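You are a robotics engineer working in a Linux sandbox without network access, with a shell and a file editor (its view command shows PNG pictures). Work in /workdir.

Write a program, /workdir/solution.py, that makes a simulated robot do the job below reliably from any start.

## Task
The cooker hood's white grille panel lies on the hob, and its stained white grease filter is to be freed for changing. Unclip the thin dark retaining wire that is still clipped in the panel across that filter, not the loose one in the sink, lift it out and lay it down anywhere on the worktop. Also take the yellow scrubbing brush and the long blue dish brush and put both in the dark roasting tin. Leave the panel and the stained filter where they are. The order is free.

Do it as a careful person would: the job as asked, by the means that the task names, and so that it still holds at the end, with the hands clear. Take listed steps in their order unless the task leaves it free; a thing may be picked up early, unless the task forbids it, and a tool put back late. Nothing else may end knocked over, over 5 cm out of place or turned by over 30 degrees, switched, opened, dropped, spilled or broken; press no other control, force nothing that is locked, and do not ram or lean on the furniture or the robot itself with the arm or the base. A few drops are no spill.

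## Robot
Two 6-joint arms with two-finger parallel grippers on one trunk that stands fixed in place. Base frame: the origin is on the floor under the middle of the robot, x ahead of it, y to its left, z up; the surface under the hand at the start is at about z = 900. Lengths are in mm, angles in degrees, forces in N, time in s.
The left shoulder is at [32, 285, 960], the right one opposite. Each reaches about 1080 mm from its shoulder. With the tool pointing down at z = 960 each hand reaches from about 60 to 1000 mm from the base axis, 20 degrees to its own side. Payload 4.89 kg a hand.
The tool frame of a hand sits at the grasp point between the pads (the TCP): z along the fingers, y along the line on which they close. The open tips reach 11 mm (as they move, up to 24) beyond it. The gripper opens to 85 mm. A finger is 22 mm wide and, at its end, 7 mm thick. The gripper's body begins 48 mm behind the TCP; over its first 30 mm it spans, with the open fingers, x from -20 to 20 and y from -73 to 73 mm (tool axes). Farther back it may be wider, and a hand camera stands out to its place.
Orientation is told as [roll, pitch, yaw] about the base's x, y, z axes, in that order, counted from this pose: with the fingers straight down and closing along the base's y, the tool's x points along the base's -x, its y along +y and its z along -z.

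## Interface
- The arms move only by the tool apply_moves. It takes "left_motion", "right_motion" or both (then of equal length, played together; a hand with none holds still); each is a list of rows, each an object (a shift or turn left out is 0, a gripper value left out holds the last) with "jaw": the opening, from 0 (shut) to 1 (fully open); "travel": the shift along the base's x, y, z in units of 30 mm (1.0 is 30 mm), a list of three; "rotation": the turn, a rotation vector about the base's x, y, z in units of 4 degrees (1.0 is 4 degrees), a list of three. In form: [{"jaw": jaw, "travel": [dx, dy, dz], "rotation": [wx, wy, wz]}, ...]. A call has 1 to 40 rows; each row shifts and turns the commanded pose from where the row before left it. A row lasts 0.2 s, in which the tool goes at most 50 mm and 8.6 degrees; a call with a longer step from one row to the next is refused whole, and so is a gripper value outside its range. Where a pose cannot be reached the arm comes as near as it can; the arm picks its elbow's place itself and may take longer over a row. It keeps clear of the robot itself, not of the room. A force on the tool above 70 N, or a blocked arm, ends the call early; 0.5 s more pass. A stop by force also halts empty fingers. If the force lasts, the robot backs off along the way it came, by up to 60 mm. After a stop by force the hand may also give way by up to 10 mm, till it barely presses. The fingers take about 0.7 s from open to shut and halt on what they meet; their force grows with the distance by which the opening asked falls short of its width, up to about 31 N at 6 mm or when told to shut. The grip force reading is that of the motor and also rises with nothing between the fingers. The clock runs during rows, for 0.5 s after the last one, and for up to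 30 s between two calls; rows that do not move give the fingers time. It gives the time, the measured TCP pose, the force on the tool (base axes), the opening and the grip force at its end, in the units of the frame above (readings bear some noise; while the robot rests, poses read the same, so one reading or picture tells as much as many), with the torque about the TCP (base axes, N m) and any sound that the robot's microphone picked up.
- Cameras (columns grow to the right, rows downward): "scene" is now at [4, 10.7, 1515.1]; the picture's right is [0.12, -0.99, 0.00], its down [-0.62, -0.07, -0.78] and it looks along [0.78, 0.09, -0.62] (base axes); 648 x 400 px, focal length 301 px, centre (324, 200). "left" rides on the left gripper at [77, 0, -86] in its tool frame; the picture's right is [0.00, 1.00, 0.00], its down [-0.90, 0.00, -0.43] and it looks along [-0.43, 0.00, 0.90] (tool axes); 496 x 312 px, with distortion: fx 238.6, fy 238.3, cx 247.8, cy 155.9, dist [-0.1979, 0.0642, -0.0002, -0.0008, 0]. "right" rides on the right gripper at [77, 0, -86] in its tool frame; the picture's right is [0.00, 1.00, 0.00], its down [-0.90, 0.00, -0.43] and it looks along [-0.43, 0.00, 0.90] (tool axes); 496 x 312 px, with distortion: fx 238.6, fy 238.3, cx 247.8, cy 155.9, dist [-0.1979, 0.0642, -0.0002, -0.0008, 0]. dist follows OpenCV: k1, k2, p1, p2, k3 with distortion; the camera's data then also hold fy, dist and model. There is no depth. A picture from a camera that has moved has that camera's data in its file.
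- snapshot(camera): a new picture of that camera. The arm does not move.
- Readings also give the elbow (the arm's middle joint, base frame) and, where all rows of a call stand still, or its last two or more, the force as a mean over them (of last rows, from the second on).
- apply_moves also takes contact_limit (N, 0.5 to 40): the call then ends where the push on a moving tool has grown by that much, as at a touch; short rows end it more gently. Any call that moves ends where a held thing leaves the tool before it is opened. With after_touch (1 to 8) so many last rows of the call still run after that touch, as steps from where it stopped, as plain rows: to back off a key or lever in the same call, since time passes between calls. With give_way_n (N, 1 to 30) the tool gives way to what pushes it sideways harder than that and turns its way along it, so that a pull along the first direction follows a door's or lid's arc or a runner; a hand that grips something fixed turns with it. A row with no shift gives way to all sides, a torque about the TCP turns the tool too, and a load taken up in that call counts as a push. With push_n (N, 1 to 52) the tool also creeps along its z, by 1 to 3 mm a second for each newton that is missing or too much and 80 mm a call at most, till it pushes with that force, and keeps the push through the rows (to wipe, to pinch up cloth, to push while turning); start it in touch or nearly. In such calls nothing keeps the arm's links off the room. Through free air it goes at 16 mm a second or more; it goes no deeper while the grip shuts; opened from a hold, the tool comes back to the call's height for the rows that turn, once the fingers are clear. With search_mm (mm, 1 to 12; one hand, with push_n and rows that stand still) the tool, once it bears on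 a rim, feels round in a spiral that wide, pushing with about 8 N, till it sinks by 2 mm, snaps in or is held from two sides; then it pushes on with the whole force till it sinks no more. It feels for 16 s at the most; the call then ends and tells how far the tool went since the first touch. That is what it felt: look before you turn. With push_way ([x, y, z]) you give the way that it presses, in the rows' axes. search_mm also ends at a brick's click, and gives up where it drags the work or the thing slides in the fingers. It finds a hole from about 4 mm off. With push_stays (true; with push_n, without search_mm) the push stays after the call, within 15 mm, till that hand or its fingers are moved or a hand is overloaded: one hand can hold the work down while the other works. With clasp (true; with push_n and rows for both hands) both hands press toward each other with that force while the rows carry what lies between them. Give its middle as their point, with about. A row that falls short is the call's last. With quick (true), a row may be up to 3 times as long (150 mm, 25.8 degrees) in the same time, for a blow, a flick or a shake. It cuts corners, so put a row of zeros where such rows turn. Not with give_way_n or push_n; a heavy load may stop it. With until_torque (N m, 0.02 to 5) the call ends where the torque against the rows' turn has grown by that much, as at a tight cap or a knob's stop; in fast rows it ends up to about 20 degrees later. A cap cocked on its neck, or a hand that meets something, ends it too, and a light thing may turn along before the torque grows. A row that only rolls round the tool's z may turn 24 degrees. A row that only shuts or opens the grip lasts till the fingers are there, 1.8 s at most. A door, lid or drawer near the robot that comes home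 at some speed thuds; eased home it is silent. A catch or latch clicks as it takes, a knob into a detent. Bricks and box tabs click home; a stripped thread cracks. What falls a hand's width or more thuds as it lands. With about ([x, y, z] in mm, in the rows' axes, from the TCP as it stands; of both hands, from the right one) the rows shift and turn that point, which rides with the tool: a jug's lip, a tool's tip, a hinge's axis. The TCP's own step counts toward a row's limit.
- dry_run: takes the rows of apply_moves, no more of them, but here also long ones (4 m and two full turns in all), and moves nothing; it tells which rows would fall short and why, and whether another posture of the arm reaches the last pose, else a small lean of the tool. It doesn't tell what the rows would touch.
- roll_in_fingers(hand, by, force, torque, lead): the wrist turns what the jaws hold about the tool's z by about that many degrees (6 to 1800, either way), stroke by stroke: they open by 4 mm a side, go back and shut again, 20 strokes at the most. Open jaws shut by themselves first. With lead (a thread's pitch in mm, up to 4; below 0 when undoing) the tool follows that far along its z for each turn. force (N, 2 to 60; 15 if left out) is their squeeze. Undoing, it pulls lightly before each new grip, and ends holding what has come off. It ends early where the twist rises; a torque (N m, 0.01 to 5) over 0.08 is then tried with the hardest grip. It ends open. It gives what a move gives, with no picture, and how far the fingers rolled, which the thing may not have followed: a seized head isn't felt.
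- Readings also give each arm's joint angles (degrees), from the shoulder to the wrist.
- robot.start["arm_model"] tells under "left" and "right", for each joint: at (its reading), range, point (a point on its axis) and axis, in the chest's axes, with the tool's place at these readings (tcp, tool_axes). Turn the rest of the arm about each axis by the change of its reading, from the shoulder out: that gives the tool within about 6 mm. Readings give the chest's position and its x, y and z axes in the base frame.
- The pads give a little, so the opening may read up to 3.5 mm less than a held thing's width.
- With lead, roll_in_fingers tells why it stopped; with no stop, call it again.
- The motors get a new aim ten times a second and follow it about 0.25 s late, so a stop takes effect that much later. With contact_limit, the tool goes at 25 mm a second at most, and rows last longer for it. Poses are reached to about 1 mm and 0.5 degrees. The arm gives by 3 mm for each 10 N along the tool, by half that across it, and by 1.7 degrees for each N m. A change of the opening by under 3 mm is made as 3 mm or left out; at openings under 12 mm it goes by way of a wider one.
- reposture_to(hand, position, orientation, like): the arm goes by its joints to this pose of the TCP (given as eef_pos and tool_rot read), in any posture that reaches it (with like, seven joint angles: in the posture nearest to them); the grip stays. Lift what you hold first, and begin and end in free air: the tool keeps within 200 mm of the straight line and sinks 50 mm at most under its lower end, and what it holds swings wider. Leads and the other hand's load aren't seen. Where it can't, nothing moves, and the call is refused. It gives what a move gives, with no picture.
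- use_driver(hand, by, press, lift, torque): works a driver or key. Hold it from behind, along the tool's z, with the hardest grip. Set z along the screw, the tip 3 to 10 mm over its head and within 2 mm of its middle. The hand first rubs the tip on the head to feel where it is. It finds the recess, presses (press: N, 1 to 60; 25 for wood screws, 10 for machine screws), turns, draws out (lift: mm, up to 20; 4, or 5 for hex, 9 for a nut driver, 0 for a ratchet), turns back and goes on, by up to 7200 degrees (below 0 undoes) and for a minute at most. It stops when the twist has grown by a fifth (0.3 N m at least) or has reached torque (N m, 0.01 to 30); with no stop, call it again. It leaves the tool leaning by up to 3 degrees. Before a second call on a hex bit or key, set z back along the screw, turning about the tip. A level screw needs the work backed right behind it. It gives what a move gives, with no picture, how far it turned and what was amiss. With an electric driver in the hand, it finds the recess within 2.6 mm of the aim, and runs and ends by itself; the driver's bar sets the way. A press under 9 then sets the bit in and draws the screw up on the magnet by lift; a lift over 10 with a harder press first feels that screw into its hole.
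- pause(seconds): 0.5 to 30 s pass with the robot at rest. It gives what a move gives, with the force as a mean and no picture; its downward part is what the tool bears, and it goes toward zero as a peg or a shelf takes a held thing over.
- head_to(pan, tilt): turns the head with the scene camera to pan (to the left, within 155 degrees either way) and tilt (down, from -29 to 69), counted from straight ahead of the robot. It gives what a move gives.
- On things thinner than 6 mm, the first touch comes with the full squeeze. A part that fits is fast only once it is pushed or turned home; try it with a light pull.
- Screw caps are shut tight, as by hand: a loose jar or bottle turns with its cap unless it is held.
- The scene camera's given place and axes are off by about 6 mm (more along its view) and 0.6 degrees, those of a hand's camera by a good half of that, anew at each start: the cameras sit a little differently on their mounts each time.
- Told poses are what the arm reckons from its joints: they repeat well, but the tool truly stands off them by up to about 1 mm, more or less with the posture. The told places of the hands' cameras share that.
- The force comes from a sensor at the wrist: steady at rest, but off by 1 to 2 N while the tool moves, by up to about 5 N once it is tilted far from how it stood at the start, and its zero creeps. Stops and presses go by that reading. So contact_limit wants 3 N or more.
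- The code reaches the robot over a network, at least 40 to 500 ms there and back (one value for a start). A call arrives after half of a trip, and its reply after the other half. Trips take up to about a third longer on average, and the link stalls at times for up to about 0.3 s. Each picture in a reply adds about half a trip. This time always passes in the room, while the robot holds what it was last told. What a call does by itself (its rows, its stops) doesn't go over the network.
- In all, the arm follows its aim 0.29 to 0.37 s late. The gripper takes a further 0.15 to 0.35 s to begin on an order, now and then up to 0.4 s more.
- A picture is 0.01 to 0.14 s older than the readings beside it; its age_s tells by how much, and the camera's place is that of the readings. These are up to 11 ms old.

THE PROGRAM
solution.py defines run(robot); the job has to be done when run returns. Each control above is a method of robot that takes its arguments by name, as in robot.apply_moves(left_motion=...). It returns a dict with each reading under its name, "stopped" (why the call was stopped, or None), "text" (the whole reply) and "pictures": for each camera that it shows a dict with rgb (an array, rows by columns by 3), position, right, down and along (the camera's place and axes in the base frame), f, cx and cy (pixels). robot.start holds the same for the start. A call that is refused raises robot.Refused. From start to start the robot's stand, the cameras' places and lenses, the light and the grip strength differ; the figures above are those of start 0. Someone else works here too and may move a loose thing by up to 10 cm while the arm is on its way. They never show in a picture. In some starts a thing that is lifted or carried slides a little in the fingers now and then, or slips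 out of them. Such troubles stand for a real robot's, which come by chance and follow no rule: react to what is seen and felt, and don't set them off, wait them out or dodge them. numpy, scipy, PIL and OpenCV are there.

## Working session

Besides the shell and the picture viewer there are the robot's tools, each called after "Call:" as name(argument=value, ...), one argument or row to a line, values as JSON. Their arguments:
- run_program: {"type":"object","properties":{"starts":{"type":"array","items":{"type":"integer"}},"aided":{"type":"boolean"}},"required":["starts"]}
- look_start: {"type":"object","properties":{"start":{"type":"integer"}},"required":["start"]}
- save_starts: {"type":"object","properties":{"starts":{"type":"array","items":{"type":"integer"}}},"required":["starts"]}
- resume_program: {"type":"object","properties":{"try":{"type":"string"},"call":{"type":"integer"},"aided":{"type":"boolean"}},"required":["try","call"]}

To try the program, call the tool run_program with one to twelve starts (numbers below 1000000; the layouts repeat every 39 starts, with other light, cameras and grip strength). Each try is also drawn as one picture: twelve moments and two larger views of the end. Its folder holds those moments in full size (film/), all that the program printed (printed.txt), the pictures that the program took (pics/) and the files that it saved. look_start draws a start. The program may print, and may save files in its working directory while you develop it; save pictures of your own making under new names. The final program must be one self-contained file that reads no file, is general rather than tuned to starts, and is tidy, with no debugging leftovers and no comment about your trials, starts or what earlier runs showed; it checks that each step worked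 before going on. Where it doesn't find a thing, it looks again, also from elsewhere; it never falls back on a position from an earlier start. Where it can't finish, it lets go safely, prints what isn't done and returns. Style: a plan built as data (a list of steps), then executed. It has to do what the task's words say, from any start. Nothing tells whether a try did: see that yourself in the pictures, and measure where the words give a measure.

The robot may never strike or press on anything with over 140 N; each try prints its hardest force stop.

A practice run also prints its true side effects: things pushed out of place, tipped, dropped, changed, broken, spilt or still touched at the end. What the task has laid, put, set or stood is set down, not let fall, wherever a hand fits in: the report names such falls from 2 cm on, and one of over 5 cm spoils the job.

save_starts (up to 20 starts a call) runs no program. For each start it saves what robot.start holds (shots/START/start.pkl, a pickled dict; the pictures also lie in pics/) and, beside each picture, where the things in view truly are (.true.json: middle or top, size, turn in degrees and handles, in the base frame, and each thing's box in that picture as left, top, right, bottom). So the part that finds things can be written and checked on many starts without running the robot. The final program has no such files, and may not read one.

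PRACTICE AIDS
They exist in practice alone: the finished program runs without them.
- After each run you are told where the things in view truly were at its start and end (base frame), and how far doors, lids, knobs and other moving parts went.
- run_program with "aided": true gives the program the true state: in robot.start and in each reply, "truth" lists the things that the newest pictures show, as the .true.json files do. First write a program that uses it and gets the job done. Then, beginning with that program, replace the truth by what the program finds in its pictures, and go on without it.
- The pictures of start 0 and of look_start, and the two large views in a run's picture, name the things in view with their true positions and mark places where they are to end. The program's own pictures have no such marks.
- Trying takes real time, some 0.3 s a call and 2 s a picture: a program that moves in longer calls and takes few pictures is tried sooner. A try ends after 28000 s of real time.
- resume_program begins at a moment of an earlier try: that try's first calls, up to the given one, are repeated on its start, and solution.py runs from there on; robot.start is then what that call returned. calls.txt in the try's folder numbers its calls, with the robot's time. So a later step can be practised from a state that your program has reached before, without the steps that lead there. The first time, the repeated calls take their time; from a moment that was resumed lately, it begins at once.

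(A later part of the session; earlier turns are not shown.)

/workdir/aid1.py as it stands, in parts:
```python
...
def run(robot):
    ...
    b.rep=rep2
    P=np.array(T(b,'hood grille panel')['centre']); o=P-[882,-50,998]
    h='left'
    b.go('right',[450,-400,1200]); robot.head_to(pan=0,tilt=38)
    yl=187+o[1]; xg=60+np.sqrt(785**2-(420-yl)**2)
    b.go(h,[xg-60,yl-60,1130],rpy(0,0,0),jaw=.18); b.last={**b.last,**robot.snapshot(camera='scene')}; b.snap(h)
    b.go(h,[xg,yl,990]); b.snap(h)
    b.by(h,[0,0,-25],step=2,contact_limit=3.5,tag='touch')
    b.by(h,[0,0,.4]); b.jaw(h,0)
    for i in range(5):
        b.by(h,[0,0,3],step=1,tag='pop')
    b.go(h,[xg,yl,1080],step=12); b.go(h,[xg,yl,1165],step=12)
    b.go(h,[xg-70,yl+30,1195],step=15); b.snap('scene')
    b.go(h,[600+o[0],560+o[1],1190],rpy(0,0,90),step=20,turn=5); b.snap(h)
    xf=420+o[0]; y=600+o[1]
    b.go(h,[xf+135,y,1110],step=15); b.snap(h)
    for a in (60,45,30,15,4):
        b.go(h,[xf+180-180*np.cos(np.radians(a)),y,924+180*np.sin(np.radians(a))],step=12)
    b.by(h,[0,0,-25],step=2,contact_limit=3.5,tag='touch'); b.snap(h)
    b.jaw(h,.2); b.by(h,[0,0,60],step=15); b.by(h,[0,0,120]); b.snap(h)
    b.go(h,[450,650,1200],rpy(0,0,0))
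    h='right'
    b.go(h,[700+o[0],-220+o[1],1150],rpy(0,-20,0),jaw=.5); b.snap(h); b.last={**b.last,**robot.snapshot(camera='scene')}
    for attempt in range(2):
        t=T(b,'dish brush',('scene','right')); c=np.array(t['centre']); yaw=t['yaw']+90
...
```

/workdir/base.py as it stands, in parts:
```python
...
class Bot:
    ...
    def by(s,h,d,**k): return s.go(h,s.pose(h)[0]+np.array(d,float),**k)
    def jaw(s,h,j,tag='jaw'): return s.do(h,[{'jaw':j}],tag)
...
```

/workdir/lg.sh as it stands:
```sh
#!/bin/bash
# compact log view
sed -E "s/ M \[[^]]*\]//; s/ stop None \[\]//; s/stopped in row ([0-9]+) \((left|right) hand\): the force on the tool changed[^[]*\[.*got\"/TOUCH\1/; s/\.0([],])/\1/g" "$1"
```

Call:
resume_program(
  try="runs/010_start0",
  call=9,
  aided=true,
)

```text
start 0: the program ran to its end; ended at 43 s after 17 calls; force stops 0; side effects: wire a is still touched; picture: runs/011_start0/film.png
truly, at the start (base frame, mm): hood grille panel middle [882.0, -50.0, 998.0], turned -90.0 degrees; scrubbing brush middle [837.0, -170.0, 991.0], turned 0.0 degrees; roasting tin middle [505.0, 150.0, 932.0], turned -90.0 degrees; dish brush middle [917.0, -217.0, 990.0], turned -92.0 degrees; oven mode dial middle [347.0, 92.0, 806.0], turned to 0.0 degrees (shut 0.0, open 270.0); retaining wire middle [861.0, 97.0, 954.0], turned -90.0 degrees
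truly, at the end (base frame, mm): hood grille panel middle [882.0, -49.0, 998.0], turned -90.0 degrees; scrubbing brush middle [836.0, -168.0, 991.0], turned 0.0 degrees; roasting tin middle [505.0, 150.0, 932.0], turned -90.0 degrees; dish brush middle [917.0, -216.0, 990.0], turned -92.0 degrees; retaining wire middle [861.0, 99.0, 952.0], turned -90.0 degrees; left pan support middle [900.0, 84.0, 925.0], turned -90.0 degrees; used grease filter middle [859.0, -47.0, 948.0], its own corners [[675.0, 219.0, 948.0], [674.0, -314.0, 948.0], [1044.0, -314.0, 948.0], [1045.0, 219.0, 948.0]], 100% lying open; right pan support middle [898.0, -133.0, 925.0], turned -90.0 degrees; front left knob middle [715.0, -312.0, 920.0], turned to 0.0 degrees (shut 0.0, open 170.0); spaghetti tin middle [1088.0, 495.0, 1037.0], turned -90.0 degrees; oven temperature dial middle [347.0, -248.0, 806.0], turned to 0.0 degrees (shut 0.0, open 260.0); top drawer unit drawer middle [607.0, 523.0, 778.0], slid to 0.0 (shut 0.0, open 475.0)
truly, parts that move: oven mode dial turns from 0 (shut) to 270 (open) degrees: 0 at the start, 0 to 0 on the way, 0 at the end; front left knob turns from 0 (shut) to 170 (open) degrees: 0 at the start, 0 to 0 on the way, 0 at the end; oven temperature dial turns from 0 (shut) to 260 (open) degrees: 0 at the start, 0 to 0 on the way, 0 at the end; top drawer unit drawer slides from 0 (shut) to 475 (open) mm: 0 at the start, 0 to 0 on the way, 0 at the end
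0] -90.0 0 [950.0, 958.0]
jaw left t 22.9 [810.2, 187.9, 973.9] [-0.1, 0.0, -0.1] F [0.3, 0.0, 0.0] M [0.01, 0.03, 0.02] open 14.8 0.1 stop None []
       retaining wire [861.0, 97.0, 954.0] -90.0 0 [950.0, 958.0]
reopened left t 24.6 [809.9, 187.3, 974.0] [-0.2, 0.0, 0.0] F [1.2, -2.9, 0.5] M [0.01, -0.02, 0.08] open 2.0 24.9 stop None []
       retaining wire [861.0, 97.0, 954.0] -90.0 0 [950.0, 958.0]
jaw left t 26.0 [809.9, 187.2, 974.1] [0.3, 0.0, 0.0] F [0.2, 0.2, -0.1] M [-0.02, 0.03, 0.01] open 16.0 0.1 stop None []
       retaining wire [861.0, 97.0, 954.0] -90.0 0 [950.0, 958.0]
rows left t 29.1 [809.9, 187.1, 974.1] [0.3, 0.0, 0.1] F [0.8, -0.2, -0.2] M [0.03, -0.02, 0.06] open 2.0 24.2 stop None []
       retaining wire [861.0, 97.0, 954.0] -90.0 0 [950.0, 958.0]
jaw left t 31.0 [809.9, 187.1, 974.1] [0.3, 0.0, 0.1] F [0.4, -0.1, -0.1] M [0.01, 0.06, 0.01] open 16.0 0.0 stop None []
       retaining wire [861.0, 97.0, 954.0] -90.0 0 [950.0, 958.0]
 left t 32.1 [809.9, 187.1, 973.8] [0.3, 0.0, 0.1] F [0.3, 0.0, 1.0] M [0.0, 0.04, 0.02] open 16.0 0.0 stop None []
       retaining wire [861.0, 97.0, 954.0] -90.0 0 [950.0, 958.0]
lower left t 33.7 [809.8, 187.1, 973.6] [0.1, -0.1, 0.2] F [0.6, -2.6, 1.8] M [-0.04, 0.01, 0.05] open 2.0 24.7 stop None []
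       retaining wire [861.0, 97.0, 954.0] -90.0 0 [950.0, 958.0]
jaw left t 35.2 [809.8, 187.6, 973.8] [0.1, -0.1, 0.2] F [0.0, 0.4, 2.3] M [-0.05, 0.0, 0.02] open 15.6 0.1 stop None []
       retaining wire [861.0, 97.0, 954.0] -90.0 0 [950.0, 958.0]
 left t 36.3 [809.7, 188.4, 973.6] [0.0, -0.1, 0.1] F [0.0, -0.4, 3.0] M [-0.05, 0.02, 0.01] open 16.0 0.0 stop None []
       retaining wire [861.0, 97.0, 954.0] -90.0 0 [950.0, 958.0]
side left t 38.3 [809.7, 187.5, 973.5] [-0.4, -0.2, 0.1] F [0.9, -4.8, 3.9] M [-0.13, 0.06, 0.07] open 2.0 24.4 stop None []
       retaining wire [861.0, 97.0, 954.0] -90.0 0 [950.0, 958.0]
jaw left t 40.4 [809.6, 187.3, 973.8] [-0.4, -0.2, 0.1] F [-0.2, -0.3, 1.8] M [-0.04, -0.01, 0.03] open 16.0 0.0 stop None []
       retaining wire [861.0, 97.0, 954.0] -90.0 0 [950.0, 958.0]
 left t 41.5 [809.8, 189.1, 974.9] [0.1, -0.2, 0.1] F [0.0, 0.5, 0.4] M [-0.08, -0.02, -0.01] open 16.0 0.1 stop None []
       retaining wire [861.0, 97.0, 954.0] -90.0 0 [950.0, 958.0]
side high left t 42.9 [809.8, 188.9, 974.7] [0.1, -0.2, 0.1] F [-0.3, 0.3, -0.1] M [-0.05, -0.06, -0.01] open 2.0 24.7 stop None ['heard: pop']
       retaining wire [861.0, 99.0, 952.0] -90.0 1 [946.0, 959.0]
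```

```bash
cd /workdir; ./lg.sh runs/011_start0/printed.txt | cut -c1-300
```

```text
first left t 17.9 [809.9, 186.9, 974] [-0.1, 0, -0.1] F [0.8, -2.5, 0.2] open 2.4 11.0
       retaining wire [861, 97, 954] -90.0 0 [950, 958]
time_s: 17.9
left_eef_pos: [809.9, 186.9, 974]
left_tool_rot: [-0.1, 0, -0.1]
left_ft_force: [0.8, -2.5, 0.2]
left_mean force: [0.68, -2.05, 0.53]
left_moment: [-0.13, 0.01, 0.05]
left_opening: 2.4
left_finger_force: 11.0
left_joint angles: [7.4, 42.3, 0, 56.3, 98.6, 89.9, 7.3]
left_elbow: [343, 375.9, 1274]
right_eef_pos: [449.9, -399.9, 1199.6]
right_tool_rot: [0, -0.1, 0]
right_ft_force: [0.5, -1.3, 0.4]
right_mean force: [0.7, -1.36, 0.32]
right_moment: [0.18, 0.08, 0.01]
right_opening: 85.2
right_finger_force: 0.1
right_joint angles: [-17.1, -16.2, 0, 95.4, 79.3, 90, -17.1]
right_elbow: [-51.1, -377.8, 1368]
left joints allow a turn about the tool's z of: [180, -160]
chest position: [0.1, 0, 959.9]
chest axes: [[1, 0, 0], [0, 1, 0.0001], [0, -0.0001, 1]]
head pan, tilt: [0, 37.9]
again left t 19.4 [809.9, 187, 974] [-0.1, 0, -0.1] F [0.6, -2.6, 0.2] open 2.4 11.2
       retaining wire [861, 97, 954] -90.0 0 [950, 958]
again rows left t 21.2 [809.9, 187, 974] [-0.1, 0, -0.1] F [0.9, -2.3, 0.5] open 2.4 11.0
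       retaining wire [861, 97, 954] -90.0 0 [950, 958]
jaw left t 22.9 [810.2, 187.9, 973.9] [-0.1, 0, -0.1] F [0.3, 0, 0] open 14.8 0.1
       retaining wire [861, 97, 954] -90.0 0 [950, 958]
reopened left t 24.6 [809.9, 187.3, 974] [-0.2, 0, 0] F [1.2, -2.9, 0.5] open 2.0 24.9
       retaining wire [861, 97, 954] -90.0 0 [950, 958]
jaw left t 26.0 [809.9, 187.2, 974.1] [0.3, 0, 0] F [0.2, 0.2, -0.1] open 16.0 0.1
       retaining wire [861, 97, 954] -90.0 0 [950, 958]
rows left t 29.1 [809.9, 187.1, 974.1] [0.3, 0, 0.1] F [0.8, -0.2, -0.2] open 2.0 24.2
       retaining wire [861, 97, 954] -90.0 0 [950, 958]
jaw left t 31.0 [809.9, 187.1, 974.1] [0.3, 0, 0.1] F [0.4, -0.1, -0.1] open 16.0 0.0
       retaining wire [861, 97, 954] -90.0 0 [950, 958]
 left t 32.1 [809.9, 187.1, 973.8] [0.3, 0, 0.1] F [0.3, 0, 1] open 16.0 0.0
       retaining wire [861, 97, 954] -90.0 0 [950, 958]
lower left t 33.7 [809.8, 187.1, 973.6] [0.1, -0.1, 0.2] F [0.6, -2.6, 1.8] open 2.0 24.7
       retaining wire [861, 97, 954] -90.0 0 [950, 958]
jaw left t 35.2 [809.8, 187.6, 973.8] [0.1, -0.1, 0.2] F [0, 0.4, 2.3] open 15.6 0.1
       retaining wire [861, 97, 954] -90.0 0 [950, 958]
 left t 36.3 [809.7, 188.4, 973.6] [0, -0.1, 0.1] F [0, -0.4, 3] open 16.0 0.0
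       retaining wire [861, 97, 954] -90.0 0 [950, 958]
side left t 38.3 [809.7, 187.5, 973.5] [-0.4, -0.2, 0.1] F [0.9, -4.8, 3.9] open 2.0 24.4
       retaining wire [861, 97, 954] -90.0 0 [950, 958]
jaw left t 40.4 [809.6, 187.3, 973.8] [-0.4, -0.2, 0.1] F [-0.2, -0.3, 1.8] open 16.0 0.0
       retaining wire [861, 97, 954] -90.0 0 [950, 958]
 left t 41.5 [809.8, 189.1, 974.9] [0.1, -0.2, 0.1] F [0, 0.5, 0.4] open 16.0 0.1
       retaining wire [861, 97, 954] -90.0 0 [950, 958]
side high left t 42.9 [809.8, 188.9, 974.7] [0.1, -0.2, 0.1] F [-0.3, 0.3, -0.1] open 2.0 24.7 stop None ['heard: pop']
       retaining wire [861, 99, 952] -90.0 1 [946, 959]
```

```bash
cd /workdir; python3 - <<'E'
s=open('aid1.py').read()
s=s.replace("""b.by(h,[0,0,.4]); b.jaw(h,0)
    for i in range(5):
        b.by(h,[0,0,3],step=1,tag='pop')""","""b.by(h,[0,0,.4]); b.jaw(h,0)
    if b.last['left_finger_force']<16: b.jaw(h,.18); b.jaw(h,0)
    b.by(h,[0,0,12],step=1.5,tag='pop')""")
s=s.replace("for a in (60,45,30,15,4):","for a in (60,40,20,4):")
open('aid1.py','w').write(s)
E
cat base.py aid1.py > solution.py
```

```text
(no output)
```

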